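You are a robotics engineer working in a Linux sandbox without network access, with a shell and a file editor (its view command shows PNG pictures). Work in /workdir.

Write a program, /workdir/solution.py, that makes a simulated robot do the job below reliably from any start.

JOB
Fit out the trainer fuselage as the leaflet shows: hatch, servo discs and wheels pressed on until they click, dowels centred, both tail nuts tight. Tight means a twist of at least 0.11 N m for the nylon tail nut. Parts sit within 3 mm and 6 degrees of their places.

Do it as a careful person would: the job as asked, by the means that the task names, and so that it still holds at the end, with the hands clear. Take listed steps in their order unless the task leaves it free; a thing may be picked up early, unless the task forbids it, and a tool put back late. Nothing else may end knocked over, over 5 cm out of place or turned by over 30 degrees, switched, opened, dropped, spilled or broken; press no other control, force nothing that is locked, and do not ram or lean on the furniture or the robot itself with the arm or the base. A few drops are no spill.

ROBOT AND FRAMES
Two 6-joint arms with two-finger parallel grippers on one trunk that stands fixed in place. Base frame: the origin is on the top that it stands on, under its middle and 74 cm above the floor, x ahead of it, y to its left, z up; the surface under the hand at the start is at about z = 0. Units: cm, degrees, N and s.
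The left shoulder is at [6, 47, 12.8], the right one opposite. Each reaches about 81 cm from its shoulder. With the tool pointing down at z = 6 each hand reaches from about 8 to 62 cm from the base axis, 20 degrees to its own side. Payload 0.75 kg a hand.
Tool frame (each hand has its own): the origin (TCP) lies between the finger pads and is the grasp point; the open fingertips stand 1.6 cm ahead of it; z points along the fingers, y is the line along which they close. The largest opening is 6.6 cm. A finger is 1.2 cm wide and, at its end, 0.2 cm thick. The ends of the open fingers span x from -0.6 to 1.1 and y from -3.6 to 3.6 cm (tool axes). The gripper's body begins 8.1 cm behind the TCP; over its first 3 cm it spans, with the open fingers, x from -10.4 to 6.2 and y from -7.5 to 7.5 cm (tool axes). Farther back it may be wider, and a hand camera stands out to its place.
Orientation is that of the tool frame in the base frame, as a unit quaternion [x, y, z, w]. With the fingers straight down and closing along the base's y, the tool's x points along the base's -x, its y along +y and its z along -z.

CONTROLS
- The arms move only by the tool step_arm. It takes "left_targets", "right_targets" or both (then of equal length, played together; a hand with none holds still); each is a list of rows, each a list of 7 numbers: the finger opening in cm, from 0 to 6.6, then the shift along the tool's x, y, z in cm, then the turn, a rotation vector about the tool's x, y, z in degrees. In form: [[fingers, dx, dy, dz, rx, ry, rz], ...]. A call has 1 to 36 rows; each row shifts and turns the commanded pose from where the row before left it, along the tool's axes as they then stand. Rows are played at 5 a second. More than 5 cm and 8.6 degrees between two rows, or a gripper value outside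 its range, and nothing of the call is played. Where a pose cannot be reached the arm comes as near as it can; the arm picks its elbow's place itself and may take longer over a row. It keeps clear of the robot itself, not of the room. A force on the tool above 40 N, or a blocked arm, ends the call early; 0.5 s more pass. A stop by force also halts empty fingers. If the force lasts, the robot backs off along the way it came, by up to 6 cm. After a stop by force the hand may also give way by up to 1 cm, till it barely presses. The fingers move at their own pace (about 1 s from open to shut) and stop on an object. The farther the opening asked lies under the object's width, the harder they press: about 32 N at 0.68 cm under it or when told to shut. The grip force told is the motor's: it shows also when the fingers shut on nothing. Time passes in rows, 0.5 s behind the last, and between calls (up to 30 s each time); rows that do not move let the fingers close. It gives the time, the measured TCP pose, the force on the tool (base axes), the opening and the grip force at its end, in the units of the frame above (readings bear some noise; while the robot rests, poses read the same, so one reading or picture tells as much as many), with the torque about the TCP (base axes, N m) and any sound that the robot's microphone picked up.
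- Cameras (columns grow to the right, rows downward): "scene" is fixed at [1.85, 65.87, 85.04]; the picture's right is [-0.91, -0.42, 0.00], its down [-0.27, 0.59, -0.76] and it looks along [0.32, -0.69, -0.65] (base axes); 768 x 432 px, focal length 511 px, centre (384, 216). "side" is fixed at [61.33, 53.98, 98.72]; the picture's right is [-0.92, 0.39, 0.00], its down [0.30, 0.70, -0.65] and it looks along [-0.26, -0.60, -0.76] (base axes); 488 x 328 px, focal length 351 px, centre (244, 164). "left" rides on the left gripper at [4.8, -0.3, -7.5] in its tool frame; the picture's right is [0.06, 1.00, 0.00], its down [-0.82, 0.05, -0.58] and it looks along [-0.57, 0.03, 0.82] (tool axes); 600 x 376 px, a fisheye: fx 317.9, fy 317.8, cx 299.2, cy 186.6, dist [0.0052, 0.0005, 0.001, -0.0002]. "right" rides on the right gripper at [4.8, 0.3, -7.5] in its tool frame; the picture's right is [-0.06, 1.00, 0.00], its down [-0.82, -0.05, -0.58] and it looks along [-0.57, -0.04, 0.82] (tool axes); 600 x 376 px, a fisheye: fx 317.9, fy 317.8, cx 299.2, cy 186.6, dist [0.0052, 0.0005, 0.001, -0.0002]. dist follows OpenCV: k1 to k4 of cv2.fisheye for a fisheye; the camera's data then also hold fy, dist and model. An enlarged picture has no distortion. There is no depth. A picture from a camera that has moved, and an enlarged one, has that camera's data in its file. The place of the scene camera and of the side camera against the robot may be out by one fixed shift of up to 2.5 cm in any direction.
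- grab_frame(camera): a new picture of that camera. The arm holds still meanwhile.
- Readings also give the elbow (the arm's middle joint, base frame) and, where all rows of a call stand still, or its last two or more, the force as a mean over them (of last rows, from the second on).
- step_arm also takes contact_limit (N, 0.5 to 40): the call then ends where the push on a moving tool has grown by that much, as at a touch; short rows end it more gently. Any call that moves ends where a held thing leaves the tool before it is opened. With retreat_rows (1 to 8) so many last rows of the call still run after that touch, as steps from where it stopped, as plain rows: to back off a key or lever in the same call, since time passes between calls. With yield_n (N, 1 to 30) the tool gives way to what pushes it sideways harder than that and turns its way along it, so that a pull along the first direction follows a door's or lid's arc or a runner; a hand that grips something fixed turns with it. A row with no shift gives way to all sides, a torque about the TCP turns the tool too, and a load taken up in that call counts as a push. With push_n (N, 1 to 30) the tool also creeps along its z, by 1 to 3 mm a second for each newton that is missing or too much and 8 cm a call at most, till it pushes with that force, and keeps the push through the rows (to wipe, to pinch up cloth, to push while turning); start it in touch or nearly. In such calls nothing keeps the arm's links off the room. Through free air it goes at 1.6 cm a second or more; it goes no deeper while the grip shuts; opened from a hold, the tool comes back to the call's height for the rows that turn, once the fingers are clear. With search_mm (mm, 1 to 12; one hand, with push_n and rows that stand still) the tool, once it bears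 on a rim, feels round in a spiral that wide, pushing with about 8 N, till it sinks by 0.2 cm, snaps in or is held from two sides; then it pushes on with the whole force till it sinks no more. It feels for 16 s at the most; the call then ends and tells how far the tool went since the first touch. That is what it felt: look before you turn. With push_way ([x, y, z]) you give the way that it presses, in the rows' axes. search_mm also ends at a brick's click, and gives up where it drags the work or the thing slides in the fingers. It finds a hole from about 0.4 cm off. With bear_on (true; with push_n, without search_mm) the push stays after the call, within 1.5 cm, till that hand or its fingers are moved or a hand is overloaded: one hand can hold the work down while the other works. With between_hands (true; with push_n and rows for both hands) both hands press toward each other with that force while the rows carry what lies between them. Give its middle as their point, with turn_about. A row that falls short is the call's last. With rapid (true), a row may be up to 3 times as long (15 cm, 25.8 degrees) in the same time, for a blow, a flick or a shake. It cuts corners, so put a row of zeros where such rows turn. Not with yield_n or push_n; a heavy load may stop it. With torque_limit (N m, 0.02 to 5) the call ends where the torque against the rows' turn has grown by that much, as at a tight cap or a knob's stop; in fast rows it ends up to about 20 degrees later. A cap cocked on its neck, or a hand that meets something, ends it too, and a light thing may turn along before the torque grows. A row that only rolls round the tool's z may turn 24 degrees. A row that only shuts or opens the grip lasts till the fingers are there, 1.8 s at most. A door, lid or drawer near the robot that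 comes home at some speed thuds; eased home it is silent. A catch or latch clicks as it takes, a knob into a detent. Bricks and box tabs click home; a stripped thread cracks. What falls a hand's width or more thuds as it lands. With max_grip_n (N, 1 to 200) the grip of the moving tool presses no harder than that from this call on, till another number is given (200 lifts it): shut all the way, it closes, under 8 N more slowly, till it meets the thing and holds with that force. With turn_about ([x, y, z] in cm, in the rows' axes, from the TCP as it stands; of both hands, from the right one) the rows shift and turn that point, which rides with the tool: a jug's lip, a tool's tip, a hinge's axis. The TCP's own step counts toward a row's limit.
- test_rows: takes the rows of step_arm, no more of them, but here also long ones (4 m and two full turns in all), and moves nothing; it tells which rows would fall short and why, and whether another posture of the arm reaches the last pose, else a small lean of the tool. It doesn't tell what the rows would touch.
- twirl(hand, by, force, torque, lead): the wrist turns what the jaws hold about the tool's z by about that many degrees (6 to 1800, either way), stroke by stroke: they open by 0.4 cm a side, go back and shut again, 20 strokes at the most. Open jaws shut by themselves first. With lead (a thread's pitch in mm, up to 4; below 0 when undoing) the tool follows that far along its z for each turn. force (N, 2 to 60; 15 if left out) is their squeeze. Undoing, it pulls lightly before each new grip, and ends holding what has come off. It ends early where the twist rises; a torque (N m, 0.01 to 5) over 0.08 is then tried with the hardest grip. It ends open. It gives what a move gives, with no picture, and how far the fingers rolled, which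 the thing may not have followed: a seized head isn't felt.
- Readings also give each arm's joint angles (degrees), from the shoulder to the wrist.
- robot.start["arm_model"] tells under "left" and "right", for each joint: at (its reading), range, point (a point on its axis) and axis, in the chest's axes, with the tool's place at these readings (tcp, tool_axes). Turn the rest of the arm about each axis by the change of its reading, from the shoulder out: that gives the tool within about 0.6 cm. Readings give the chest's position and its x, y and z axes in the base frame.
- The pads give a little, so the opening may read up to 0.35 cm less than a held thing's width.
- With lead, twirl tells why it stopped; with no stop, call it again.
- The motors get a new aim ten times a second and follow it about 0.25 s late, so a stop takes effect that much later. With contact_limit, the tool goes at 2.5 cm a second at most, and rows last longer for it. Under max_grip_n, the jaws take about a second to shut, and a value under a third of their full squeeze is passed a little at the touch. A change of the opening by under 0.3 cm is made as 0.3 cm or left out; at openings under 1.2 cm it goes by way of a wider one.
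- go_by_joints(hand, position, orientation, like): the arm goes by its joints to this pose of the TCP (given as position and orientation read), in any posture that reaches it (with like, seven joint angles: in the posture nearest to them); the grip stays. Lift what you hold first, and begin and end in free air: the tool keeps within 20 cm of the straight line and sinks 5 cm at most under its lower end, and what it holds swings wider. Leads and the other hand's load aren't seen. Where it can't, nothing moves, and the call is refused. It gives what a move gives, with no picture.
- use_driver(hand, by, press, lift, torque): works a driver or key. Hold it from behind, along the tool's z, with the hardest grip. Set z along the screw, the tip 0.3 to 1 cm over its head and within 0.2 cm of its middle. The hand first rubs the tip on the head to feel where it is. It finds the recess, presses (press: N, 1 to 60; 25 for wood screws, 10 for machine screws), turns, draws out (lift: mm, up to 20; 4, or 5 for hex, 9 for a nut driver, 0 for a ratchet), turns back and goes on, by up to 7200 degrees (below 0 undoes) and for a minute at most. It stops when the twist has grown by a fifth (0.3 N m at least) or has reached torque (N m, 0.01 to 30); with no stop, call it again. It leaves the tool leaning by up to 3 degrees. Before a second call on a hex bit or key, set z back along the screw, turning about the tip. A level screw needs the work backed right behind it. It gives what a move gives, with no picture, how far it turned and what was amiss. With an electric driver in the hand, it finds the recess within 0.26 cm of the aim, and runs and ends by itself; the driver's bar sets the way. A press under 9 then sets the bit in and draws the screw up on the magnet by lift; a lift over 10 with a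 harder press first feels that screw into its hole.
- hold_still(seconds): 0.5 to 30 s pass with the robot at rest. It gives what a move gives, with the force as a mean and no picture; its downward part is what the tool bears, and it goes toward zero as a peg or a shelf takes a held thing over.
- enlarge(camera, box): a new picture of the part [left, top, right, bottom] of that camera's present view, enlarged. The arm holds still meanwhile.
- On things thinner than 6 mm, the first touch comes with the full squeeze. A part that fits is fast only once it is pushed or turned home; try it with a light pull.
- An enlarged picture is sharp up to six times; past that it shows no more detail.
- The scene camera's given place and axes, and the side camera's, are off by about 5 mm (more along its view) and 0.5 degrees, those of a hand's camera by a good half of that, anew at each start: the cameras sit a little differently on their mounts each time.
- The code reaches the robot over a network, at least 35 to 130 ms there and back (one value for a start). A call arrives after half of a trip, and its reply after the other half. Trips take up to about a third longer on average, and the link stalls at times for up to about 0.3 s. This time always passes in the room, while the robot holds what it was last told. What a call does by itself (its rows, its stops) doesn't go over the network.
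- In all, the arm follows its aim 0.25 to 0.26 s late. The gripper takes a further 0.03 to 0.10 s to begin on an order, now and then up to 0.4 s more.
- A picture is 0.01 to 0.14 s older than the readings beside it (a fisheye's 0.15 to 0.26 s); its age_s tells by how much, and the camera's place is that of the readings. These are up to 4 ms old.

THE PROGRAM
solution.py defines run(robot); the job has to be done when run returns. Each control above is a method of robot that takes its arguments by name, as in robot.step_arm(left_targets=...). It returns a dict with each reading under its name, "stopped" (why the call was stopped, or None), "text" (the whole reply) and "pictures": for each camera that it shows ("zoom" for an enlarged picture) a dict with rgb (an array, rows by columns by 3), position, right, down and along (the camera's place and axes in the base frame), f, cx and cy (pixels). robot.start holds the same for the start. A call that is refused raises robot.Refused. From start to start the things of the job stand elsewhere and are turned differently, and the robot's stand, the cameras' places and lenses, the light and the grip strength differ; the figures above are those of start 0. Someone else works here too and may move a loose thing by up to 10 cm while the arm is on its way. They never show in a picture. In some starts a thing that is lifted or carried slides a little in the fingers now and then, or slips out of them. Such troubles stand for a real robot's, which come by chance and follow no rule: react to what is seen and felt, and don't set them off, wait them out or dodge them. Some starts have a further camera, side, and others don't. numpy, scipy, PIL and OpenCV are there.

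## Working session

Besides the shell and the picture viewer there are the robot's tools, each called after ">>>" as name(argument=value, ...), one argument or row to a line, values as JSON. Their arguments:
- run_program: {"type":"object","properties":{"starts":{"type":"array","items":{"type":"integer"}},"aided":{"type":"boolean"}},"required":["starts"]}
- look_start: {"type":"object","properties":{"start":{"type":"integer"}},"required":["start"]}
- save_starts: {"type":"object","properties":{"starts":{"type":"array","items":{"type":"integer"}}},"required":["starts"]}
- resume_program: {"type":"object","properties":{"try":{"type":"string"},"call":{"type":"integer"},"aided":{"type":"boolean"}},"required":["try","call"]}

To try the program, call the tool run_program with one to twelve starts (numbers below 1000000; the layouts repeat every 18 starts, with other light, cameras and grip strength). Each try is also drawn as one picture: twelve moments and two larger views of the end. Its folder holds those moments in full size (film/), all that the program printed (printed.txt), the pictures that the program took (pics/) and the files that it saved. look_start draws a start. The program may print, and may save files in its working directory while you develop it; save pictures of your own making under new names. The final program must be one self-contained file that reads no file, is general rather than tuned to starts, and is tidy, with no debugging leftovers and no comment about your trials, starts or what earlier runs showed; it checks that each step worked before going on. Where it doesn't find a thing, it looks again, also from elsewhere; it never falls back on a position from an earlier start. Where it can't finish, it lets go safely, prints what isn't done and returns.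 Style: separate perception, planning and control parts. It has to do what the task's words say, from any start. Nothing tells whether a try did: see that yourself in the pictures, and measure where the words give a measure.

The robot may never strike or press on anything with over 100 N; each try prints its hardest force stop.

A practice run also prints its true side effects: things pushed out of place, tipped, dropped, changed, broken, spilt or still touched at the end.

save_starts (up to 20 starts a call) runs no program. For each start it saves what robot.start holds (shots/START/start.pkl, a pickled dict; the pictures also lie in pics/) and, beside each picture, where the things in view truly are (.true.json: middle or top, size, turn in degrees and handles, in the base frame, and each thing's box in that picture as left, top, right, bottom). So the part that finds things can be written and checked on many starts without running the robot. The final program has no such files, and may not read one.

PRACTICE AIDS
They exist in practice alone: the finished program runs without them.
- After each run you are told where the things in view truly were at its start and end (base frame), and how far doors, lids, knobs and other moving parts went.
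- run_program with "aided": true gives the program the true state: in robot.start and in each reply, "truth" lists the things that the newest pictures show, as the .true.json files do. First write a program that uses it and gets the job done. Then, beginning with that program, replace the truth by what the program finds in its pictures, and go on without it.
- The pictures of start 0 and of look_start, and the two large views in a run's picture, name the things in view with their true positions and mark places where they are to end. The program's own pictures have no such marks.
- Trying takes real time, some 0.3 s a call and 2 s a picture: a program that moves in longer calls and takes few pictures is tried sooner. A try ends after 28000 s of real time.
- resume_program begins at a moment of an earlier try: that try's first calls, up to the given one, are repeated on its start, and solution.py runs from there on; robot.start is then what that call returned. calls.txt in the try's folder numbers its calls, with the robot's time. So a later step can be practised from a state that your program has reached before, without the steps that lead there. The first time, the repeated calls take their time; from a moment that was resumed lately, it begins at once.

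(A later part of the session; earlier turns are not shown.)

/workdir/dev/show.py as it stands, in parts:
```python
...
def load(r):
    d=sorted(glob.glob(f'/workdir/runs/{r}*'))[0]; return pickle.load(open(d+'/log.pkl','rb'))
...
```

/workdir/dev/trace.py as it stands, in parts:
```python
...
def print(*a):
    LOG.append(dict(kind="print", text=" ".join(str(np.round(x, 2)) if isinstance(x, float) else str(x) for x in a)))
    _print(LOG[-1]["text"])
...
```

>>> run_program(
  starts=[2,3,5,13,14],
)

```text
start 2: the program ran to its end; ended at 290 s after 137 calls; force stops 0; side effects: none; picture: runs/020_start2/film.png
truly, at the start (base frame, cm): fuel tank middle [33.4, 33.2, 1.9], turned -94.0 degrees; receiver pack middle [21.8, -8.0, 1.4], turned -72.0 degrees; radio receiver middle [29.2, -11.6, 0.9], turned -88.0 degrees; tray servo middle [21.1, -15.1, 2.1], turned -91.0 degrees; tray servo middle [26.7, -32.4, 2.1], turned -85.0 degrees; tray servo middle [21.8, -19.6, 2.1], turned -68.0 degrees; wing dowel middle [24.8, 5.2, 1.9], turned -111.0 degrees; wing dowel middle [23.6, 2.2, 1.9], turned -111.0 degrees; tailplane middle [33.6, -52.2, 2.1], turned -93.0 degrees; tail fin middle [49.5, 24.4, 5.6], turned -80.0 degrees; tank hatch middle [19.3, 16.2, 1.1], turned -106.0 degrees; servo disc middle [30.0, -16.5, 0.5], turned -72.0 degrees; servo disc middle [29.3, -20.9, 0.5], turned -91.0 degrees; servo disc middle [33.7, -31.0, 0.5], turned -97.0 degrees; nylon tail nut middle [15.6, -21.7, 0.6], turned -109.0 degrees; nylon tail nut middle [12.3, -26.0, 0.6], turned -55.0 degrees
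truly, at the end (base frame, cm): fuel tank middle [33.4, 33.2, 1.9], turned -94.0 degrees; receiver pack middle [21.8, -8.0, 1.4], turned -72.0 degrees; radio receiver middle [29.2, -11.6, 0.9], turned -88.0 degrees; tray servo middle [39.0, -12.4, 10.9], turned -90.0 degrees; tray servo middle [26.7, -32.4, 2.1], turned -85.0 degrees; tray servo middle [39.0, -8.0, 10.9], turned -89.0 degrees; wing dowel middle [24.8, 5.2, 1.9], turned -111.0 degrees; wing dowel middle [23.6, 2.2, 1.9], turned -111.0 degrees; tailplane middle [33.6, -52.2, 2.1], turned -93.0 degrees; tail fin middle [49.5, 24.4, 5.6], turned -80.0 degrees; tank hatch middle [19.3, 16.2, 1.1], turned -106.0 degrees; servo disc middle [38.0, -12.4, 13.1], turned -79.0 degrees; servo disc middle [38.0, -8.0, 13.1], turned 144.0 degrees; servo disc middle [33.7, -31.0, 0.5], turned -97.0 degrees; nylon tail nut middle [15.6, -21.7, 0.6], turned -109.0 degrees; nylon tail nut middle [12.3, -26.0, 0.6], turned -55.0 degrees
[] [38.58 17.39 90.  ]
servo grip miss [-0.06  0.06  0.04] width -0.12
servo 1 try 0 at [ 0.02 -0.03  0.  ] in 0.17
pushed in 1.53
servo 1 short -0.05 
servo 1 seen 0.9 [ 0.06 -0.02  0.02] 0.35 -0.07
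servo disc 1 it is not where it was
servo disc grip miss [0.05 0.15 0.01] width -0.16
servo disc 1 try 0 at [ 0.21 -0.19  0.  ] in -0.03
press 15 [-0.2  -0.23  0.38] 0.94 [1.3, -0.9, 20.5] 
press 25 [-0.31 -0.28  0.05] 0.61 [1.7, 0.2, 26.6] 
servo disc 1 try 1 at [ 0.05 -0.12  0.  ] in 0.35
press 15 [-0.16  0.02 -0.13] 0.29 [1.2, 3.3, 17.0] 
press 25 [-0.13  0.1  -0.27] 0.4 [1.2, 0.7, 21.7] 
servo disc 1 try 2 at [ 0.3  -0.16  0.  ] in -0.01
press 15 [-0.17 -0.28  0.37] 0.97 [0.4, -3.1, 19.0] 
press 25 [-0.23 -0.33  0.18] 1.29 [2.7, -0.5, 27.2] 
servo disc 1 try 3 at [ 0.06  0.03 -0.  ] in 0.1
press 15 [-0.03 -0.05  0.26] 0.97 [1.4, 1.5, 18.0] 
press 25 [-0.13  0.08 -0.2 ] 1.65 [-0.9, -3.9, 22.0] snap
servo disc 1 short -0.14 snap
servo disc 1 seen 0.77 [-0.01  0.03  0.01] 2.49 88.44
servo grip miss [-0.03 -0.02 -0.05] width -0.12
servo 2 try 0 at [-0.09 -0.08  0.  ] in 0.97
servo 2 short -0.04 
servo 2 seen 0.92 [ 0.03  0.   -0.01] 0.26 -0.24
servo disc grip miss [-0.18 -0.03 -0.04] width -0.2
servo disc 2 try 0 at [ 0.05 -0.02  0.  ] in 0.14
press 15 [-0.05 -0.02  0.1 ] 1.21 [2.5, 1.7, 22.3] snap
servo disc 2 short 0.13 snap
servo disc 2 seen 0.79 [ 0.06 -0.06  0.15] 0.34 89.42
real 332 cpu 47

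start 3: the program ran to its end; ended at 468 s after 54 calls; force stops 0; side effects: none; picture: runs/020_start3/film.png
truly, at the start (base frame, cm): fuel tank middle [21.5, 33.7, 1.9], turned -82.0 degrees; receiver pack middle [22.4, -8.5, 1.4], turned -89.0 degrees; radio receiver middle [29.1, -11.8, 0.9], turned -85.0 degrees; tray servo middle [15.3, -11.1, 2.1], turned -92.0 degrees; tray servo middle [19.1, -23.2, 2.1], turned -103.0 degrees; tray servo middle [21.7, -18.5, 2.1], turned -90.0 degrees; wing dowel middle [22.6, 2.3, 1.9], turned -86.0 degrees; wing dowel middle [22.9, -0.9, 1.9], turned -86.0 degrees; tailplane middle [46.7, -48.3, 2.1], turned -86.0 degrees; tail fin middle [38.2, 37.1, 5.6], turned -56.0 degrees; tank hatch middle [27.6, 16.2, 1.1], turned -91.0 degrees; servo disc middle [21.9, -13.0, 0.5], turned -96.0 degrees; servo disc middle [28.9, -17.7, 0.5], turned -86.0 degrees; servo disc middle [28.6, -29.7, 0.5], turned -107.0 degrees; nylon tail nut middle [8.7, -23.3, 0.6], turned -93.0 degrees; nylon tail nut middle [14.5, -37.9, 0.6], turned -118.0 degrees
truly, at the end (base frame, cm): fuel tank middle [21.5, 33.7, 1.9], turned -82.0 degrees; receiver pack middle [22.4, -8.5, 1.4], turned -89.0 degrees; radio receiver middle [29.1, -11.8, 0.9], turned -85.0 degrees; tray servo middle [15.3, -11.1, 2.1], turned -92.0 degrees; tray servo middle [19.1, -23.2, 2.1], turned -103.0 degrees; tray servo middle [21.7, -18.5, 2.1], turned -90.0 degrees; wing dowel middle [22.6, 2.3, 1.9], turned -86.0 degrees; wing dowel middle [22.9, -0.9, 1.9], turned -86.0 degrees; tailplane middle [46.7, -48.3, 2.1], turned -86.0 degrees; tail fin middle [38.2, 37.1, 5.6], turned -56.0 degrees; tank hatch middle [27.6, 16.2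, 1.1], turned -91.0 degrees; servo disc middle [21.9, -13.0, 0.5], turned -96.0 degrees; servo disc middle [28.9, -17.7, 0.5], turned -86.0 degrees; servo disc middle [28.6, -29.7, 0.5], turned -107.0 degrees; nylon tail nut middle [35.7, -37.8, 15.2], turned 98.0 degrees; nylon tail nut middle [14.5, -37.9, 0.6], turned -118.0 degrees
[] [38.81 17.41 90.28]
tail nut grip miss [ 0.12  0.12 -0.02] width -0.22
nut at [0.03 0.15 0.3 ] 
 198.8 [ 0.2  -0.39 -1.05] 
 273.7 [ 0.22 -0.28 -1.24] 
 344.1 [ 0.4  -0.24 -1.08] 
 406.1 [ 0.13 -0.54 -1.17] 
 467.7 [ 0.63 -0.05 -1.13] 
real 427 cpu 39

start 5: the program ran to its end; ended at 195 s after 90 calls; force stops 0; side effects: none; picture: runs/020_start5/film.png
truly, at the start (base frame, cm): fuel tank middle [33.4, 28.2, 1.9], turned -104.0 degrees; receiver pack middle [23.6, -14.4, 1.4], turned -74.0 degrees; radio receiver middle [32.0, -6.6, 0.9], turned -90.0 degrees; tray servo middle [26.2, -22.4, 2.1], turned -62.0 degrees; tray servo middle [25.2, -28.9, 2.1], turned -89.0 degrees; tray servo middle [34.9, -39.5, 2.1], turned -116.0 degrees; wing dowel middle [32.4, 0.5, 1.9], turned -90.0 degrees; wing dowel middle [32.5, -2.7, 1.9], turned -90.0 degrees; tailplane middle [28.6, -52.2, 2.1], turned -88.0 degrees; tail fin middle [57.8, 25.6, 5.6], turned -93.0 degrees; tank hatch middle [31.0, 12.9, 1.1], turned -103.0 degrees; servo disc middle [32.7, -19.7, 0.5], turned -78.0 degrees; servo disc middle [34.8, -24.4, 0.5], turned -100.0 degrees; servo disc middle [33.1, -34.3, 0.5], turned -89.0 degrees; nylon tail nut middle [18.8, -34.2, 0.6], turned -85.0 degrees; nylon tail nut middle [22.9, -37.5, 0.6], turned -80.0 degrees
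truly, at the end (base frame, cm): fuel tank middle [33.4, 28.2, 1.9], turned -104.0 degrees; receiver pack middle [23.6, -14.4, 1.4], turned -74.0 degrees; radio receiver middle [32.0, -6.6, 0.9], turned -90.0 degrees; tray servo middle [26.2, -22.4, 2.1], turned -62.0 degrees; tray servo middle [25.2, -28.9, 2.1], turned -89.0 degrees; tray servo middle [34.9, -39.5, 2.1], turned -116.0 degrees; wing dowel middle [32.9, -0.5, 2.1], turned -96.0 degrees; wing dowel middle [41.8, -25.1, 12.0], turned -92.0 degrees; tailplane middle [28.6, -52.2, 2.1], turned -88.0 degrees; tail fin middle [57.8, 25.6, 5.6], turned -93.0 degrees; tank hatch middle [31.0, 12.9, 1.1], turned -103.0 degrees; servo disc middle [32.7, -19.7, 0.5], turned -78.0 degrees; servo disc middle [34.8, -24.4, 0.5], turned -100.0 degrees; servo disc middle [33.1, -34.3, 0.5], turned -89.0 degrees; nylon tail nut middle [18.8, -34.2, 0.6], turned -85.0 degrees; nylon tail nut middle [22.9, -37.5, 0.6], turned -80.0 degrees
[] [44.16 12.16 89.46]
dowel grip miss [-0.08  0.01 -0.08] width -0.15
front dowel try 0 at [-0.25 -0.   -0.47] in 0.18
pushed in 1.58
front dowel try 0 at [-0.63 -0.   -2.2 ] in -2.52
pushed in -1.82
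front dowel try 1 at [0.04 0.   0.82] in 2.19
front dowel short -0.78 
front dowel seen 0.26 [-0.67 -0.55  0.21] 0.83 -0.14
dowel grip miss [-0.    0.04  0.09] width -0.15
rear dowel try 0 at [ 0.    0.   -0.01] in 1.08
rear dowel try 0 at [-0.35 -0.   -0.14] in 0.17
pushed in 1.06
rear dowel short 0.79 
rear dowel seen 0.62 [-0.06  1.08 -0.13] 2.47 -1.18
real 242 cpu 42

start 13: the program ran to its end; ended at 103 s after 34 calls; force stops 0; side effects: fu tailplane is still touched; picture: runs/020_start13/film.png
truly, at the start (base frame, cm): fuel tank middle [28.9, 31.2, 1.9], turned -95.0 degrees; receiver pack middle [20.7, -8.5, 1.4], turned -95.0 degrees; radio receiver middle [28.3, -7.8, 0.9], turned -73.0 degrees; tray servo middle [22.7, -14.8, 2.1], turned -85.0 degrees; tray servo middle [17.2, -24.2, 2.1], turned -90.0 degrees; tray servo middle [14.2, -17.3, 2.1], turned -93.0 degrees; wing dowel middle [26.7, 5.4, 1.9], turned -110.0 degrees; wing dowel middle [25.6, 2.4, 1.9], turned -110.0 degrees; tailplane middle [41.3, -49.9, 2.1], turned -122.0 degrees; tail fin middle [55.0, 29.5, 5.6], turned -86.0 degrees; tank hatch middle [12.7, 7.8, 1.1], turned -103.0 degrees; servo disc middle [29.9, -16.5, 0.5], turned -80.0 degrees; servo disc middle [26.1, -23.1, 0.5], turned -64.0 degrees; servo disc middle [28.9, -30.7, 0.5], turned -83.0 degrees; nylon tail nut middle [23.8, -36.2, 0.6], turned -73.0 degrees; nylon tail nut middle [15.2, -27.8, 0.6], turned -71.0 degrees
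truly, at the end (base frame, cm): fuel tank middle [28.9, 31.2, 1.9], turned -95.0 degrees; receiver pack middle [20.7, -8.5, 1.4], turned -95.0 degrees; radio receiver middle [28.3, -7.8, 0.9], turned -73.0 degrees; tray servo middle [22.7, -14.8, 2.1], turned -85.0 degrees; tray servo middle [17.2, -24.2, 2.1], turned -90.0 degrees; tray servo middle [14.2, -17.3, 2.1], turned -93.0 degrees; wing dowel middle [26.7, 5.4, 1.9], turned -110.0 degrees; wing dowel middle [25.6, 2.4, 1.9], turned -110.0 degrees; tailplane middle [38.6, -44.9, 8.8], turned -115.0 degrees; tail fin middle [55.0, 29.5, 5.6], turned -86.0 degrees; tank hatch middle [12.7, 7.8, 1.1], turned -103.0 degrees; servo disc middle [29.9, -16.5, 0.5], turned -80.0 degrees; servo disc middle [26.1, -23.1, 0.5], turned -64.0 degrees; servo disc middle [28.9, -30.7, 0.5], turned -83.0 degrees; nylon tail nut middle [23.8, -36.2, 0.6], turned -73.0 degrees; nylon tail nut middle [15.2, -27.8, 0.6], turned -71.0 degrees
[] [39.09 17.78 90.79]
tailplane grip miss [-0.12  0.07 -0.02] width -0.1
line 1674, in fit_part
    self.insert(self.hands[plan.side], plan)
    ~~~~~~~~~~~^^^^^^^^^^^^^^^^^^^^^^^^^^^^^
  File "solution.py", line 1642, in insert
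    self.move(hand, tool(seat.clear))
    ~~~~~~~~~^^^^^^^^^^^^^^^^^^^^^^^^
  File "solution.py", line 1517, in move
    self.go(hand, joints, opening)
    ~~~~~~~^^^^^^^^^^^^^^^^^^^^^^^
  File "solution.py", line 1507, in go
    hand.travel(self.planner.route(hand.side, hand.joints, joints, balls, hand.load))
    ~~~~~~~~~~~^^^^^^^^^^^^^^^^^^^^^^^^^^^^^^^^^^^^^^^^^^^^^^^^^^^^^^^^^^^^^^^^^^^^^^
  File "solution.py", line 1441, in travel
    raise Trouble("the arm was stopped on its way")
<run_path>.Trouble: the arm was stopped on its way

real 142 cpu 35

start 14: the program ran to its end; ended at 122 s after 46 calls; force stops 0; side effects: none; picture: runs/020_start14/film.png
truly, at the start (base frame, cm): fuel tank middle [36.5, 34.2, 1.9], turned -117.0 degrees; receiver pack middle [23.9, -8.7, 1.4], turned -74.0 degrees; radio receiver middle [32.0, -7.2, 0.9], turned -115.0 degrees; tray servo middle [22.9, -17.7, 2.1], turned -87.0 degrees; tray servo middle [33.1, -32.2, 2.1], turned -101.0 degrees; tray servo middle [23.2, -24.7, 2.1], turned -50.0 degrees; wing dowel middle [31.7, 3.0, 1.9], turned -77.0 degrees; wing dowel middle [32.4, -0.2, 1.9], turned -77.0 degrees; tailplane middle [45.2, -51.7, 2.1], turned -105.0 degrees; tail fin middle [55.9, 25.9, 5.6], turned -83.0 degrees; tank hatch middle [14.0, 7.6, 1.1], turned -97.0 degrees; servo disc middle [32.9, -15.0, 0.5], turned -74.0 degrees; servo disc middle [32.3, -22.0, 0.5], turned -74.0 degrees; servo disc middle [34.1, -27.4, 0.5], turned -91.0 degrees; nylon tail nut middle [32.7, -41.9, 0.6], turned -62.0 degrees; nylon tail nut middle [18.4, -33.0, 0.6], turned -62.0 degrees
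truly, at the end (base frame, cm): fuel tank middle [36.5, 34.2, 1.9], turned -117.0 degrees; receiver pack middle [23.9, -8.7, 1.4], turned -74.0 degrees; radio receiver middle [32.0, -7.2, 0.9], turned -115.0 degrees; tray servo middle [22.9, -17.7, 2.1], turned -87.0 degrees; tray servo middle [33.1, -32.2, 2.1], turned -101.0 degrees; tray servo middle [23.2, -24.7, 2.1], turned -50.0 degrees; wing dowel middle [31.7, 3.0, 1.9], turned -77.0 degrees; wing dowel middle [32.4, -0.2, 1.9], turned -77.0 degrees; tailplane middle [45.2, -51.7, 2.1], turned -105.0 degrees; tail fin middle [55.9, 25.9, 5.6], turned -83.0 degrees; tank hatch middle [14.0, 7.6, 1.1], turned -97.0 degrees; servo disc middle [32.9, -15.0, 0.5], turned -74.0 degrees; servo disc middle [32.3, -22.0, 0.5], turned -74.0 degrees; servo disc middle [34.1, -27.4, 0.5], turned -91.0 degrees; nylon tail nut middle [32.7, -41.9, 0.6], turned -62.0 degrees; nylon tail nut middle [18.4, -33.0, 0.6], turned -62.0 degrees
[] [43.15 17.41 90.16]
wheel grip miss [ 0.08  0.04 -0.11] width -0.46
left wheel try 0 at [-0.11 -0.   -0.03] in 0.82
left wheel short 0.08 
press 12 [ 0.15 -0.23 -0.22] 1.89 [-24.5, 3.1, -0.6] snap
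left wheel seen 0.95 [ 0.01 -0.08 -0.35] 0.66 179.98
Traceback (most recent call last):
  File "solution.py", line 1774, in run
    globals().get("experiment", _run)(Counted(robot))
    ~~~~~~~~~~~~~~~~~~~~~~~~~~~~~~~~~^^^^^^^^^^^^^^^^
  File "solution.py", line 1804, in experiment
    job.fit_part(SEATS[i])
    ~~~~~~~~~~~~^^^^^^^^^^
  File "solution.py", line 1758, in _checked
    return _fit_part(job, seat)
  File "solution.py", line 1667, in fit_part
    plan = self.planner.choose([thing for thing in self.scene.loose if thing.kind is seat.kind], seat)
  File "solution.py", line 1304, in choose
    raise Trouble("no grip reaches both the part and its place")
<run_path>.Trouble: no grip reaches both the part and its place

real 139 cpu 35
```

```bash
cd /workdir && export OMP_NUM_THREADS=1; cat > dev/tail.sh <<'E'
#!/bin/sh
# tail.sh RUN FROM-PATTERN [count]
OMP_NUM_THREADS=1 python /workdir/dev/show.py $1 | awk -v p="$2" 'f||index($0,p){f=1;print}' | head -${3:-60} | sed 's/ lag \[[^]]*\] [-+]*//; s/follow //; s/  */ /g' | cut -c1-${4:-200}
E
chmod +x dev/tail.sh; python - <<'E'
import pickle
L=pickle.load(open('/workdir/runs/020_start3/log.pkl','rb'))
for l in L:
    if l['kind']=='call': r=l['reply']; print({k:v for k,v in r.items() if not k.startswith('left') and k not in('text','chest axes')}); print(r['text'][:60],'...',r['text'][-420:]); break
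print([l['reply']['stopped'] for l in L if l['kind']=='call'], [l['number'] for l in L if l['kind']=='sight'][-7:])
E
dev/tail.sh 020_start13 "== tailplane" 14 330;  dev/tail.sh 020_start5 "== front" 32
```

```text
{'stopped': None, 't': 198.8, 'right_position': [35.8, -37.62, 15.18], 'right_orientation': [0.975, 0.222, -0.003, -0.006], 'right_force': [1.0, -0.4, 1.0], 'right_mean force': [0.94, -0.28, 0.91], 'right_moment': [0.02, -0.02, 0.05], 'right_gripper_width': 6.6, 'right_finger_force': 0.2, 'right_joint angles': [17.0, -6.6, 0.0, 112.4, 0.8, 74.5, 171.0], 'right_elbow': [8.31, -46.29, 43.3], 'chest position': [0.01, 0.0, 12.78], 'fingers rolled': 221.0, 'strokes': 4}
t: 198.8
left_position: [27.34, 47.19, 29.32]
left_orientati ... entation: [0.975, 0.222, -0.003, -0.006]
right_force: [1.0, -0.4, 1.0]
right_mean force: [0.94, -0.28, 0.91]
right_moment: [0.02, -0.02, 0.05]
right_gripper_width: 6.6
right_finger_force: 0.2
right_joint angles: [17.0, -6.6, 0.0, 112.4, 0.8, 74.5, 171.0]
right_elbow: [8.31, -46.29, 43.3]
chest position: [0.01, 0.0, 12.78]
chest axes: [[1.0, 0.0, 0.0], [0.0, 1.0, 0.0], [0.0, 0.0, 1.0]]
fingers rolled: 221.0
strokes: 4
[None, None, None, None, None] [12, 13, 14, 15, 16, 17, 18]
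40 == tailplane call 27
41 t93.4 r go/travel/n25 tip [-61.55 8.89 4.69] F [-3.2 -2.9 0.4] o6.6 
43 fit s11 tailplane q0.91 n602 s1.9 d [-0.13 0.3 -0.17] [ 0.49 -0.01 -0.19]
44 t95.7 r pick/home_in/n8 tip [-62.16 8.34 2.85] F [0.3 0.8 3.2] o6.6 
45 homed [-0.01 0.05 -0.15]
46 t97.1 r pick/stroke/n4 tip [-62.71 7.58 1.44] F [1. 0.9 2.2] o6.6 
47 t99.0 r fit_part/pick/set_fingers n1 tip [-62.76 7.6 1.39] F [0.7 0.2 0.2] o5.6 
48 >> tailplane grip miss [-0.12 0.07 -0.02] width -0.1
49 t100.4 r pick/slide/n4 tip [-62.92 7.8 3.92] F [-0.7 0.1 -5. ] o5.59 
50 t102.6 r go/travel/n13 tip [-58.67 10.82 9.5 ] F [2.8 1.5 0.7] o5.59 stopped in row 8 (right hand): the arm was blocked (upper arm on something outside); the commanded pose is now the measured one 
51 >> line 1674, in fit_part
 self.insert(self.hands[plan.side], plan)
 ~~~~~~~~~~~^^^^^^^^^^^^^^^^^^^^^^^^^^^^^
 File "solution.py", line 1642, in insert
40 == front dowel call 27
41 t89.9 r go/travel/n28 tip [-12.19 17.87 4.49] F [0.9 0.8 2.4] o2.21 
43 fit s11 dowel q0.91 n115 s2.2 d [-0.07 -0.11 -0.23] [ 0.1 0.09 -0.17]
44 t92.1 r pick/home_in/n8 tip [-12.37 16.97 2.17] F [ 0.3 -1.9 2. ] o2.21 
45 t94.1 r pick/home_in/n7 tip [-11.82 17.08 2.52] F [-0.5 2.6 1.8] o2.21 
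46 t96.2 r pick/home_in/n7 tip [-12.18 16.84 2.22] F [0.5 2.1 1.9] o2.21 
47 homed [-0.06 -0.1 -0.1 ]
48 t97.4 r pick/stroke/n3 tip [-12.13 16.54 1.17] F [-0.4 2.6 1.7] o2.21 
49 t98.5 r fit_part/pick/set_fingers n1 tip [-12.21 16.54 1.11] F [-0.9 -1. 1. ] o0.45 
50 >> dowel grip miss [-0.08 0.01 -0.08] width -0.15
51 t99.9 r pick/slide/n4 tip [-12.29 16.48 3.6 ] F [-0.2 -0.6 -3.5] o0.45 
52 t103.0 r go/travel/n11 tip [-13.55 16.6 11.57] F [-2.7 -7.8 -0.3] o0.45 
54 fit s12 dowel q0.80 n107 s0.8 d [-0.11 -0.05 0.07] [-0.62 0.45 -0.18]
55 fit s12 fuselage q0.75 n132 s2.2 d [-0.01 -0. -0.18] [-0. 0.21 -0.2 ]
56 t105.1 r enter/home_in/n7 tip [-13.49 15.38 11.55] F [-2. -6.2 -0.8] o0.45 
57 t107.1 r enter/home_in/n7 tip [-13.44 15.35 11.58] F [-3.5 -7.3 -1.4] o0.45 
58 homed [-0. 0.05 0.05]
60 fit s13 dowel q0.82 n111 s1.2 d [ 0.01 -0.11 0.06] [-1.62 -0.29 0.22]
61 fit s13 fuselage q0.73 n155 s0.9 d [0.02 0. 0.01] [-0.1 -0.02 -0.01]
62 t109.2 r enter/home_in/n7 tip [-13.4 15.43 11.64] F [-3.8 -7.4 -1.3] o0.45 
63 t111.1 r enter/home_in/n7 tip [-13.43 15.3 11.58] F [-2.8 -6.9 -2.3] o0.45 
64 t113.3 r enter/home_in/n8 tip [-13.32 15.48 11.66] F [-2.9 -7.8 -1.1] o0.45 
65 homed [ 0.06 0.06 -0.01]
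66 t114.8 r enter/stroke/n5 tip [-13.04 14.84 11.47] F [-7.2 -9.1 -1.3] o0.45 
67 >> front dowel try 0 at [-0.25 -0. -0.47] in 0.18
68 t116.4 r insert/enter/push n5 tip [-13.44 13.41 11.7 ] F [-8.3 -2.2 -0.6] o0.45 
69 >> pushed in 1.58
70 t120.0 r insert/stroke/n15 tip [-11.31 13.3 11.07] F [-19.7 -12.9 -1.9] o0.67 
71 t122.5 r enter/home_in/n10 tip [-10.88 13.18 10.9 ] F [-20.8 -13. -1.9] o0.74 
72 t125.1 r enter/home_in/n10 tip [-11.96 10.3 11.77] F [-18.3 -9.8 -1.5] o0.48 
73 t127.2 r enter/home_in/n8 tip [-11.8 10.29 11.77] F [-19.1 -11.5 -0.3] o0.48 
74 homed [2.06 2.48 0.06]
```

```bash
cd /workdir && export OMP_NUM_THREADS=1; dev/tail.sh 020_start5 "74 homed" 1 >/dev/null; python dev/show.py 020_start5 p 12 13 14 15 17 18 19 20 21; python dev/show.py 020_start5 74 125 | sed 's/ lag \[[^]]*\] [-+]*//; s/follow //; s/  */ /g' | cut -c1-150
```

```text
74 homed [2.06 2.48 0.06]
76 fit s14 dowel q0.65 n76 s2.5 d [-0.06 -0.07 -0.63] [ 5.39 -0.5 -0.7 ]
77 fit s14 fuselage q0.82 n234 s1.7 d [-0.08 -0.02 0.04] [-0.05 -0.04 -0.04]
78 t130.2 r enter/home_in/n11 tip [-11.91 10.24 11.49] F [-17.5 -10.1 -0.5] o0.48 
79 t132.3 r enter/home_in/n8 tip [-11.95 10.21 11.8 ] F [-14.6 -8. -2.2] o0.48 
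80 t134.5 r enter/home_in/n8 tip [-11.99 10.2 11.79] F [-16.6 -8.8 -0.4] o0.48 
81 homed [ 1.82 2.32 -0.03]
82 t136.0 r enter/stroke/n5 tip [-11.77 9.99 11.39] F [-21.9 -14. -0.6] o0.48 
83 >> front dowel try 0 at [-0.63 -0. -2.2 ] in -2.52
84 t137.4 r insert/enter/push n5 tip [-12.45 9.26 11.94] F [ 0. 0. -0.3] o0.48 stopped in row 5 (right hand): the arm was blocked; the commanded pose 
85 >> pushed in -1.82
86 t138.8 r enter/stroke/n4 tip [-12.44 8.93 12.68] F [-1.3 10.4 -1.7] o0.48 
87 t141.0 r enter/home_in/n8 tip [-12.56 8.7 13.09] F [-12.4 -9.2 -0.4] o0.48 
88 t143.2 r enter/home_in/n8 tip [-12.76 8.66 12.04] F [-11.9 -8.3 0.9] o0.48 
89 t145.3 r enter/home_in/n8 tip [-12.93 8.65 11.68] F [-11.8 -8.7 0.9] o0.48 
90 homed [ 0.63 0.77 -0.03]
91 t146.9 r enter/stroke/n5 tip [-13.96 5.28 11.75] F [-6. -7.4 -1.4] o0.48 
92 >> front dowel try 1 at [0.04 0. 0.82] in 2.19
93 t148.4 r insert/stroke/n5 tip [-13.71 4.5 11.66] F [ -8.7 -10.5 -1.1] o0.48 
94 >> front dowel short -0.78 
95 t149.4 r insert/let_go/set_fingers n1 tip [-13.8 4.51 11.64] F [-8.9 -7.8 1.1] o1.22 
96 t150.9 r let_go/slide/n5 tip [-14.26 4.52 14.59] F [ 1.5 1.9 -2.7] o1.28 
98 fit s15 fuselage q0.85 n533 s1.3 d [0.03 0.05 0.02] [ 0.04 -0.03 0.02]
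99 fit s15 dowel q0.26 n122 s2.3 d [-0.28 0.23 0.29] [0.2 0.58 0.56]
100 >> front dowel seen 0.26 [-0.67 -0.55 0.21] 0.83 -0.14
101 == rear dowel call 64
102 t154.6 r go/travel/n13 tip [-15.81 16.1 4.31] F [ 2.9 6.8 -1. ] o2.18 
104 fit s16 dowel q0.91 n154 s2.0 d [ 0.12 -0.12 -0.13] [-0.01 0.02 0.05]
105 t156.9 r pick/home_in/n8 tip [-15.82 15.35 2.21] F [-0.9 -0.3 2. ] o2.18 
106 t159.0 r pick/home_in/n8 tip [-15.09 16.88 2.5 ] F [1. 1.1 1.7] o2.18 
107 t161.0 r pick/home_in/n7 tip [-15.33 16.79 2.4 ] F [0.3 0.4 1.4] o2.18 
108 homed [-0.07 -0.09 -0.01]
109 t162.1 r pick/stroke/n3 tip [-15.23 16.53 1.4 ] F [0.2 0.8 2.9] o2.18 
110 t163.3 r fit_part/pick/set_fingers n1 tip [-15.26 16.51 1.37] F [-0.5 -0.8 1.9] o0.45 
111 >> dowel grip miss [-0. 0.04 0.09] width -0.15
112 t164.7 r pick/slide/n4 tip [-15.29 16.5 3.85] F [-0.4 -0.3 -4.1] o0.45 
113 t169.8 r go/travel/n21 tip [-37.56 16.55 11.61] F [-0.7 1.1 2. ] o0.45 
115 fit s17 dowel q0.83 n103 s0.4 d [-0.03 -0.01 0.04] [ 0.03 0.73 -0.21]
116 fit s17 fuselage q0.79 n152 s1.3 d [-0.06 -0.02 -0.08] [ 0.03 -0.03 -0.03]
117 t171.9 r enter/home_in/n7 tip [-37.48 15.42 11.53] F [-3.9 -2.4 -1.5] o0.45 
118 t174.1 r enter/home_in/n8 tip [-37.61 15.3 11.68] F [-3.8 -3.8 -2.2] o0.45 
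119 homed [ 0.02 0.02 -0.03]
121 fit s18 dowel q0.80 n106 s0.9 d [0. 0.12 0.02] [-0.5 0.66 0.03]
122 fit s18 fuselage q0.79 n188 s1.2 d [ 0.01 -0.04 0. ] [-0.08 -0.04 0.02]
123 t175.8 r enter/stroke/n5 tip [-37.56 13.67 11.69] F [-3.4 -3.1 -1.3] o0.45 
124 >> rear dowel try 0 at [ 0. 0. -0.01] in 1.08Traceback (most recent call last):
  File "/workdir/dev/show.py", line 31, in <module>
    ns=list(map(int,sys.argv[3:])); sheet([overlay(L,n) for n in ns],'/workdir/v/a.png',3 if len(ns)!=4 else 2,1 if len(ns)<=6 else .8,rot=False)
                                           ~~~~~~~^^^^^
  File "/workdir/dev/show.py", line 8, in overlay
    p=pic(L,n); s=[l for l in L if l['kind']=='sight'][n]; img=(255*(p.rgb/255.)**gamma).astype(np.uint8)
  File "/workdir/dev/show.py", line 6, in pic
    s=[l for l in L if l['kind']=='sight'][n]; return Picture({**s['data'],'rgb':cv2.imdecode(s['data']['rgb'],1)})
      ~~~~~~~~~~~~~~~~~~~~~~~~~~~~~~~~~~~~^^^
IndexError: list index out of range
```

View /workdir/v/a.png

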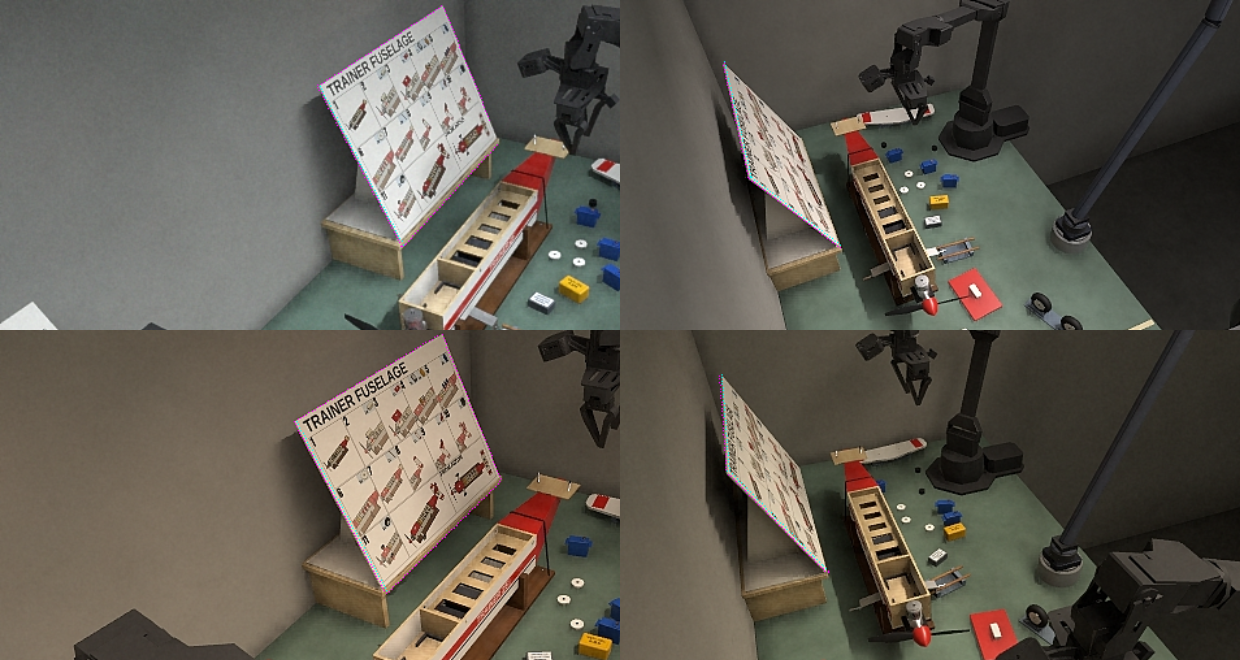

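```bash
cd /workdir && export OMP_NUM_THREADS=1; python dev/show.py 020_start5 p 13 14 15 18 19 20
```

```text
(no output)
```

View /workdir/v/a.png

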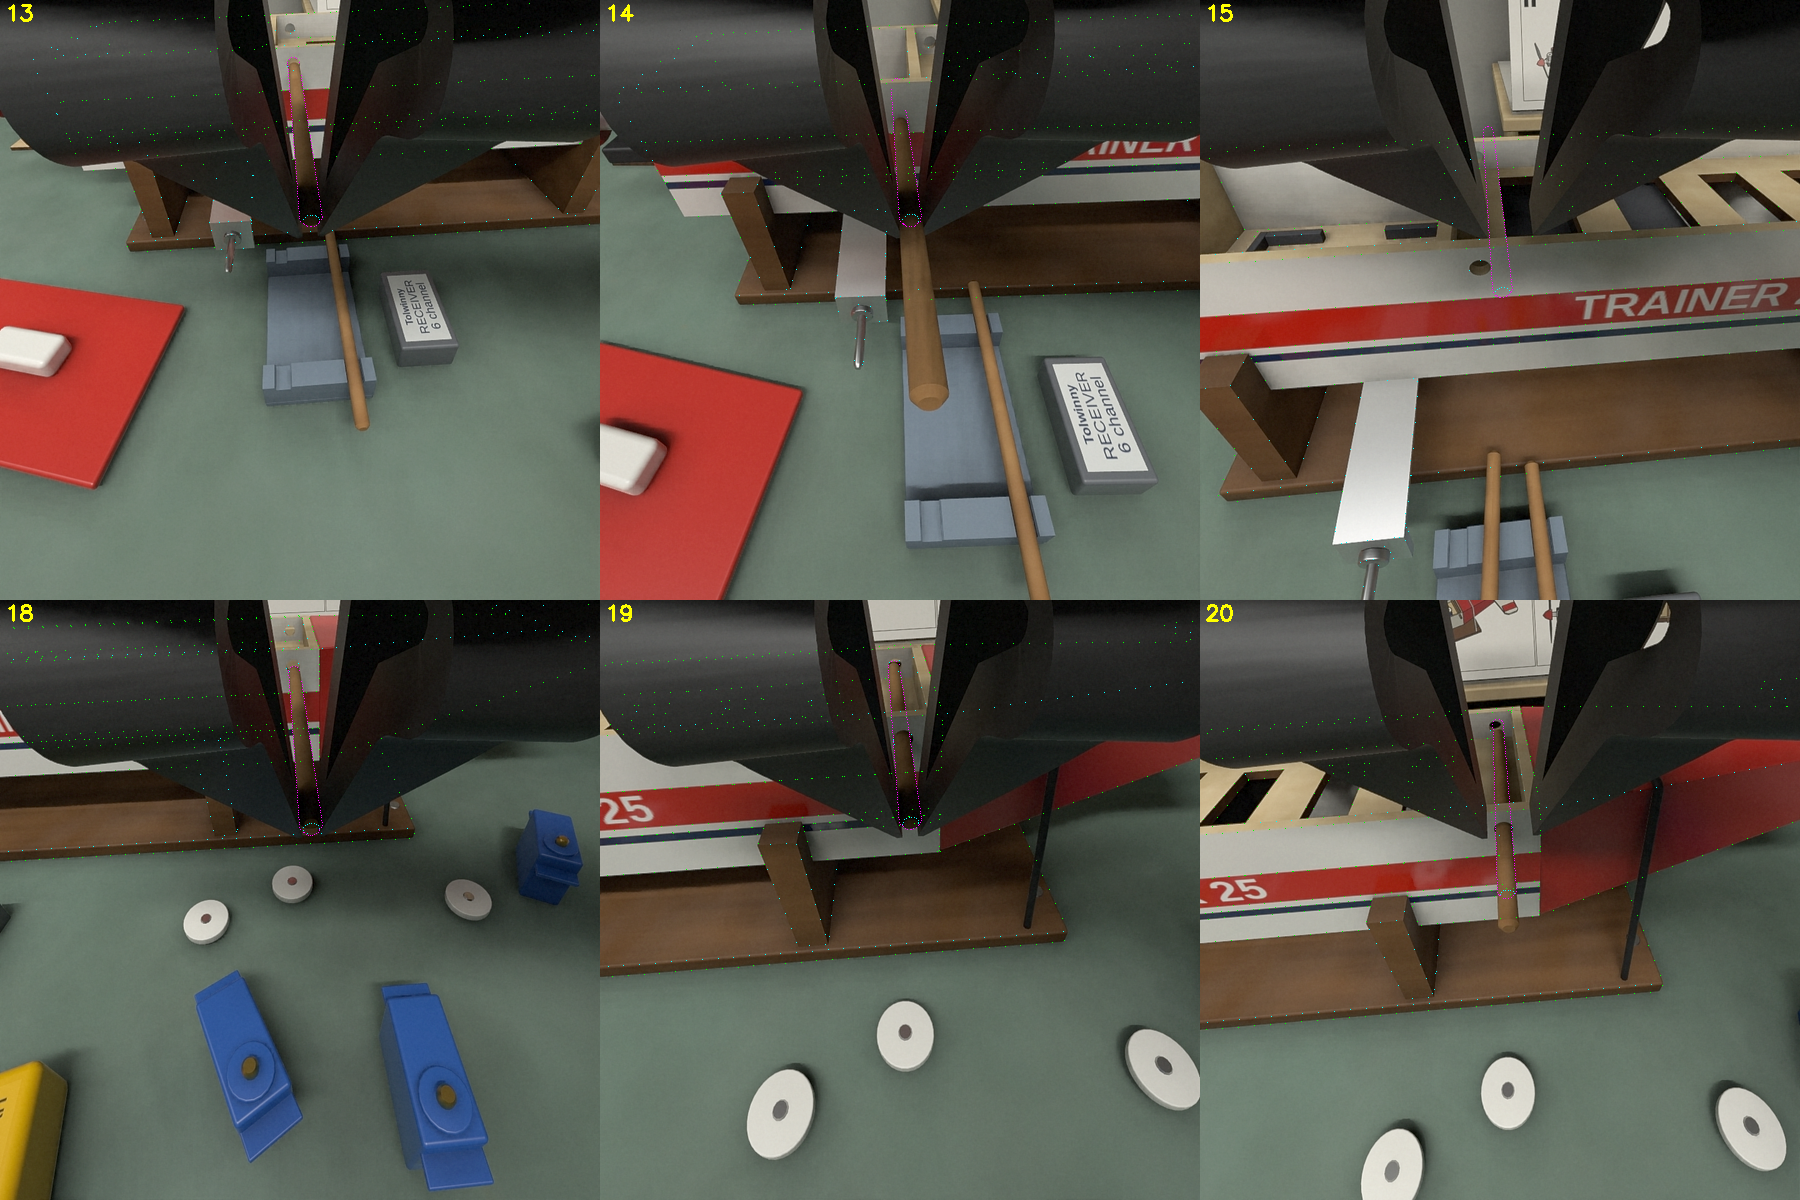

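```bash
cd /workdir && export OMP_NUM_THREADS=1; python dev/show.py 020_start2 | awk '/== servo disc 1/{f=1} f' | head -58 | sed 's/follow //; s/  */ /g; s/ o[0-9.]* *$//' | cut -c1-150; python dev/show.py 020_start3 p 13 14 18
```

```text
74 == servo disc 1 call 46
75 t132.4 r go/travel/n21 tip [-37.92 10.29 3.5 ] lag [-0.27 0.46 -0.23 0.13 -0.04 0.26] +++--- F [0.1 1.2 2.4]
77 fit s15 servo disc q0.06 n109 s3.3 d [ 1.01 0.87 -0.01] [ 0. -0.04 0.01]
78 >> servo disc 1 it is not where it was
79 t139.7 r go/travel/n21 tip [-35.02 6.56 28.92] lag [ 0.2 0.44 1.16 -0.06 -0.26 -0.41] -+-+++ F [-4.7 -5.3 -4.3]
81 fit s16 fuselage q0.77 n426 s1.6 d [-0.05 -0.03 0.05] [0.21 0.04 0. ]
82 fit s16 servo q0.89 n184 s0.7 d [ 0.02 0.02 -0.03] [-0.12 0.04 -0. ]
83 fit s16 servo q0.80 n101 s1.4 d [-0.05 0.1 -0.05] [-0.23 -0.08 -0.2 ]
84 fit s16 receiver q0.61 n96 s1.3 d [-0.13 -0. 0.04] [-0.01 -0.21 -0.17]
85 fit s16 servo disc q0.97 n49 s0.9 d [-0.01 0.19 0.01] [ 0.01 -0.02 0. ]
86 fit s16 dowel q0.86 n94 s1.5 d [-0.12 -0.01 -0.06] [ 0.33 -0.02 -0.02]
87 fit s16 battery pack q0.88 n67 s0.9 d [ 0.02 0.09 -0.03] [-0.08 -0.07 -0.15]
88 fit s16 servo disc q0.94 n64 s0.6 d [ 0.01 0.05 -0.02] [ 0.02 -0.06 0. ]
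89 fit s16 tail nut q0.63 n71 s0.8 d [-0.01 0.01 -0.02] [ 0.04 0.21 -0. ]
90 t142.7 r go/travel/n9 tip [-37.8 16. 27.78] lag [-0.22 1.71 -0.34 -0.11 -0.22 0.01] +-+++- F [2.8 5.4 3.1]
92 fit s17 fuselage q0.79 n552 s1.4 d [ 0.02 0.04 -0.04] [-0.1 -0.06 0.08]
93 fit s17 servo q0.92 n112 s0.4 d [ 0.03 0.02 -0.01] [-0.03 0.08 -0.04]
94 fit s17 servo q0.91 n69 s0.6 d [-0.03 0.1 -0. ] [-0.07 -0.05 -0.21]
95 fit s17 receiver q0.64 n69 s1.4 d [-0.14 0.02 0.05] [-0.12 -0.19 -0.02]
96 fit s17 servo disc q0.97 n41 s0.8 d [ 0.02 0.15 -0.01] [ 0.01 -0.01 0. ]
97 fit s17 battery pack q0.91 n48 s1.1 d [ 0.05 0.09 -0.05] [ 0. -0.08 0.07]
98 fit s17 servo disc q0.97 n47 s0.5 d [ 0.03 0.01 -0.02] [ 0.07 -0.04 0.01]
99 fit s17 tail nut q0.68 n45 s0.4 d [-0.02 0.04 0. ] [-0.08 0.05 -0. ]
100 fit s17 tail nut q0.65 n34 s0.2 d [ 0.01 0.02 -0.01] [-0.04 0.01 -0. ]
101 t148.6 r go/travel/n18 tip [-42.31 17.87 3.56] lag [ 0.54 1.03 -0.16 0.08 0.17 -0.29] --++-+ F [ 2.6 4.2 -0.9]
103 fit s18 servo disc q0.77 n121 s1.9 d [ 0.07 -0.06 -0.13] [ 0.07 0.24 -0.01]
104 t150.8 r pick/home_in/n8 tip [-42.37 17.86 1.24] lag [-0.03 0.41 -0.03 -0.09 -0.34 0.25] ++++-- F [ 0.2 -0.4 2.2]
105 t153.0 r pick/home_in/n8 tip [-42.68 17.85 1.29] lag [ 0.07 0.43 -0.21 -0.2 0.11 0.26] ++++-- F [0.4 0.6 2.4]
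106 homed [-0.02 0.04 0.06]
107 t154.2 r pick/stroke/n3 tip [-42.58 17.92 0.04] lag [ 0.16 0.34 -0.13 0.13 -0.04 -0.07] ++++-- F [-0.1 0.9 5.3]
108 t155.6 r fit_part/pick/set_fingers n1 tip [-42.61 17.97 0.04] lag [ 0.22 0.25 -0.03 0.13 -0.06 0.14] ++++-- F [1.1 0.9 6.9]
109 >> servo disc grip miss [0.05 0.15 0.01] width -0.16
110 t156.9 r pick/slide/n4 tip [-42.46 17.99 2.69] lag [0.14 1.24 0.43 0.06 0.07 0.15] +--+++ F [ 0. -0.9 -4.2]
111 t168.1 r go/travel/n28 tip [-25.77 0.44 14.83] lag [ 0.09 0.55 0.96 0.14 -0.31 -0.01] -+--+- F [-4.9 -6.4 -1.3]
113 fit s19 servo disc q0.68 n129 s1.1 d [-0.01 -0.09 0.09] [ 0.01 -1.47 -1.37]
114 fit s19 fuselage q0.49 n245 s5.1 d [-0.11 0. -0.14] [ 0.64 -0.5 0.04]
115 t170.6 r enter/home_in/n9 tip [-25.88 0.57 13.43] lag [ 0.16 0.4 0.51 0.2 -0.23 -0.36] -++--+ F [0.4 1.4 2.1]
116 t172.8 r enter/home_in/n8 tip [-25.36 0.82 13.61] lag [ 0.2 0.69 -0.29 0.21 0.27 -0.53] -++--+ F [-0.5 0.9 2.4]
117 homed [ 0.13 -0.05 0.16]
119 fit s20 servo disc q0.82 n132 s0.5 d [-0.01 0. 0.03] [-0.06 -0.38 -1.18]
120 fit s20 fuselage q0.74 n239 s1.4 d [ 0.04 -0.04 -0.04] [-0.16 -0.15 -0.05]
121 t174.9 r enter/home_in/n7 tip [-25.58 0.92 13.54] lag [ 0.12 0.37 -0. 0.34 0.2 -0.37] -++--+ F [-0.1 1.4 3.3]
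122 t177.1 r enter/home_in/n8 tip [-25.42 0.93 13.16] lag [ 0.32 0.47 0.34 0.07 -0.22 -0.22] -++--+ F [-2.5 -1.9 0.6]
123 t179.3 r enter/home_in/n8 tip [-25.63 0.65 13.5 ] lag [ 0.05 0.55 0.05 -0.03 -0. -0.24] -++--+ F [0.3 0.4 0.8]
124 homed [-0.14 -0.23 0.09]
125 t180.7 r enter/stroke/n4 tip [-25.68 0.67 13.05] lag [-0.15 -0.19 0.18 -0.31 -0.1 0.16] -++--+ F [ 3.1 3.6 11.3]
126 >> servo disc 1 try 0 at [ 0.21 -0.19 0. ] in -0.03
127 t182.2 r enter/press/push n5 tip [-25.69 0.65 13. ] lag [-0.24 -1.84 -0.65 -0.43 -0.75 0.07] -++--+ F [ 1.3 -0.9 20.5]
128 >> press 15 [-0.2 -0.23 0.38] 0.94 [1.3, -0.9, 20.5] 
129 t183.8 r enter/press/push n5 tip [-25.79 0.6 12.67] lag [-0.44 -2.54 -1.51 -0.46 -0.71 -0.15] -++--+ F [ 1.7 0.2 26.6]
130 >> press 25 [-0.31 -0.28 0.05] 0.61 [1.7, 0.2, 26.6] 
131 t185.0 r enter/press/push n3 tip [-25.8 0.61 12.72] lag [-0.4 0.3 0.26 -0.05 -0.05 -0.1 ] -++--+ F [1. 0.1 4.8]
132 t186.2 r enter/stroke/n3 tip [-25.77 0.9 13.9 ] lag [-0.16 1.56 1.49 0.05 -0.26 0.32] ----+- F [-0.3 0. -3.9]
133 t188.3 r enter/home_in/n8 tip [-25.4 1.19 13.38] lag [ 0.3 0.22 0.65 0.18 -0.31 -0.09] -++--+ F [0.4 1.1 2.6]
134 t190.5 r enter/home_in/n8 tip [-25.4 0.7 13.54] lag [ 0.2 0.68 -0.35 0.17 0.31 -0.18] -++--+ F [0.6 0.9 2.5]
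135 t192.5 r enter/home_in/n7 tip [-25.58 0.75 13.34] lag [ 0.09 0.62 -0.09 -0.02 0.04 -0.24] -++--+ F [0.4 1. 2.1]
136 homed [-0.1 -0.13 -0.08]
137 t193.9 r enter/stroke/n4 tip [-25.61 0.83 12.67] lag [ 0.04 0.36 -0.03 -0.21 0.18 -0.14] -++--+ F [2. 3.4 9.2]
```

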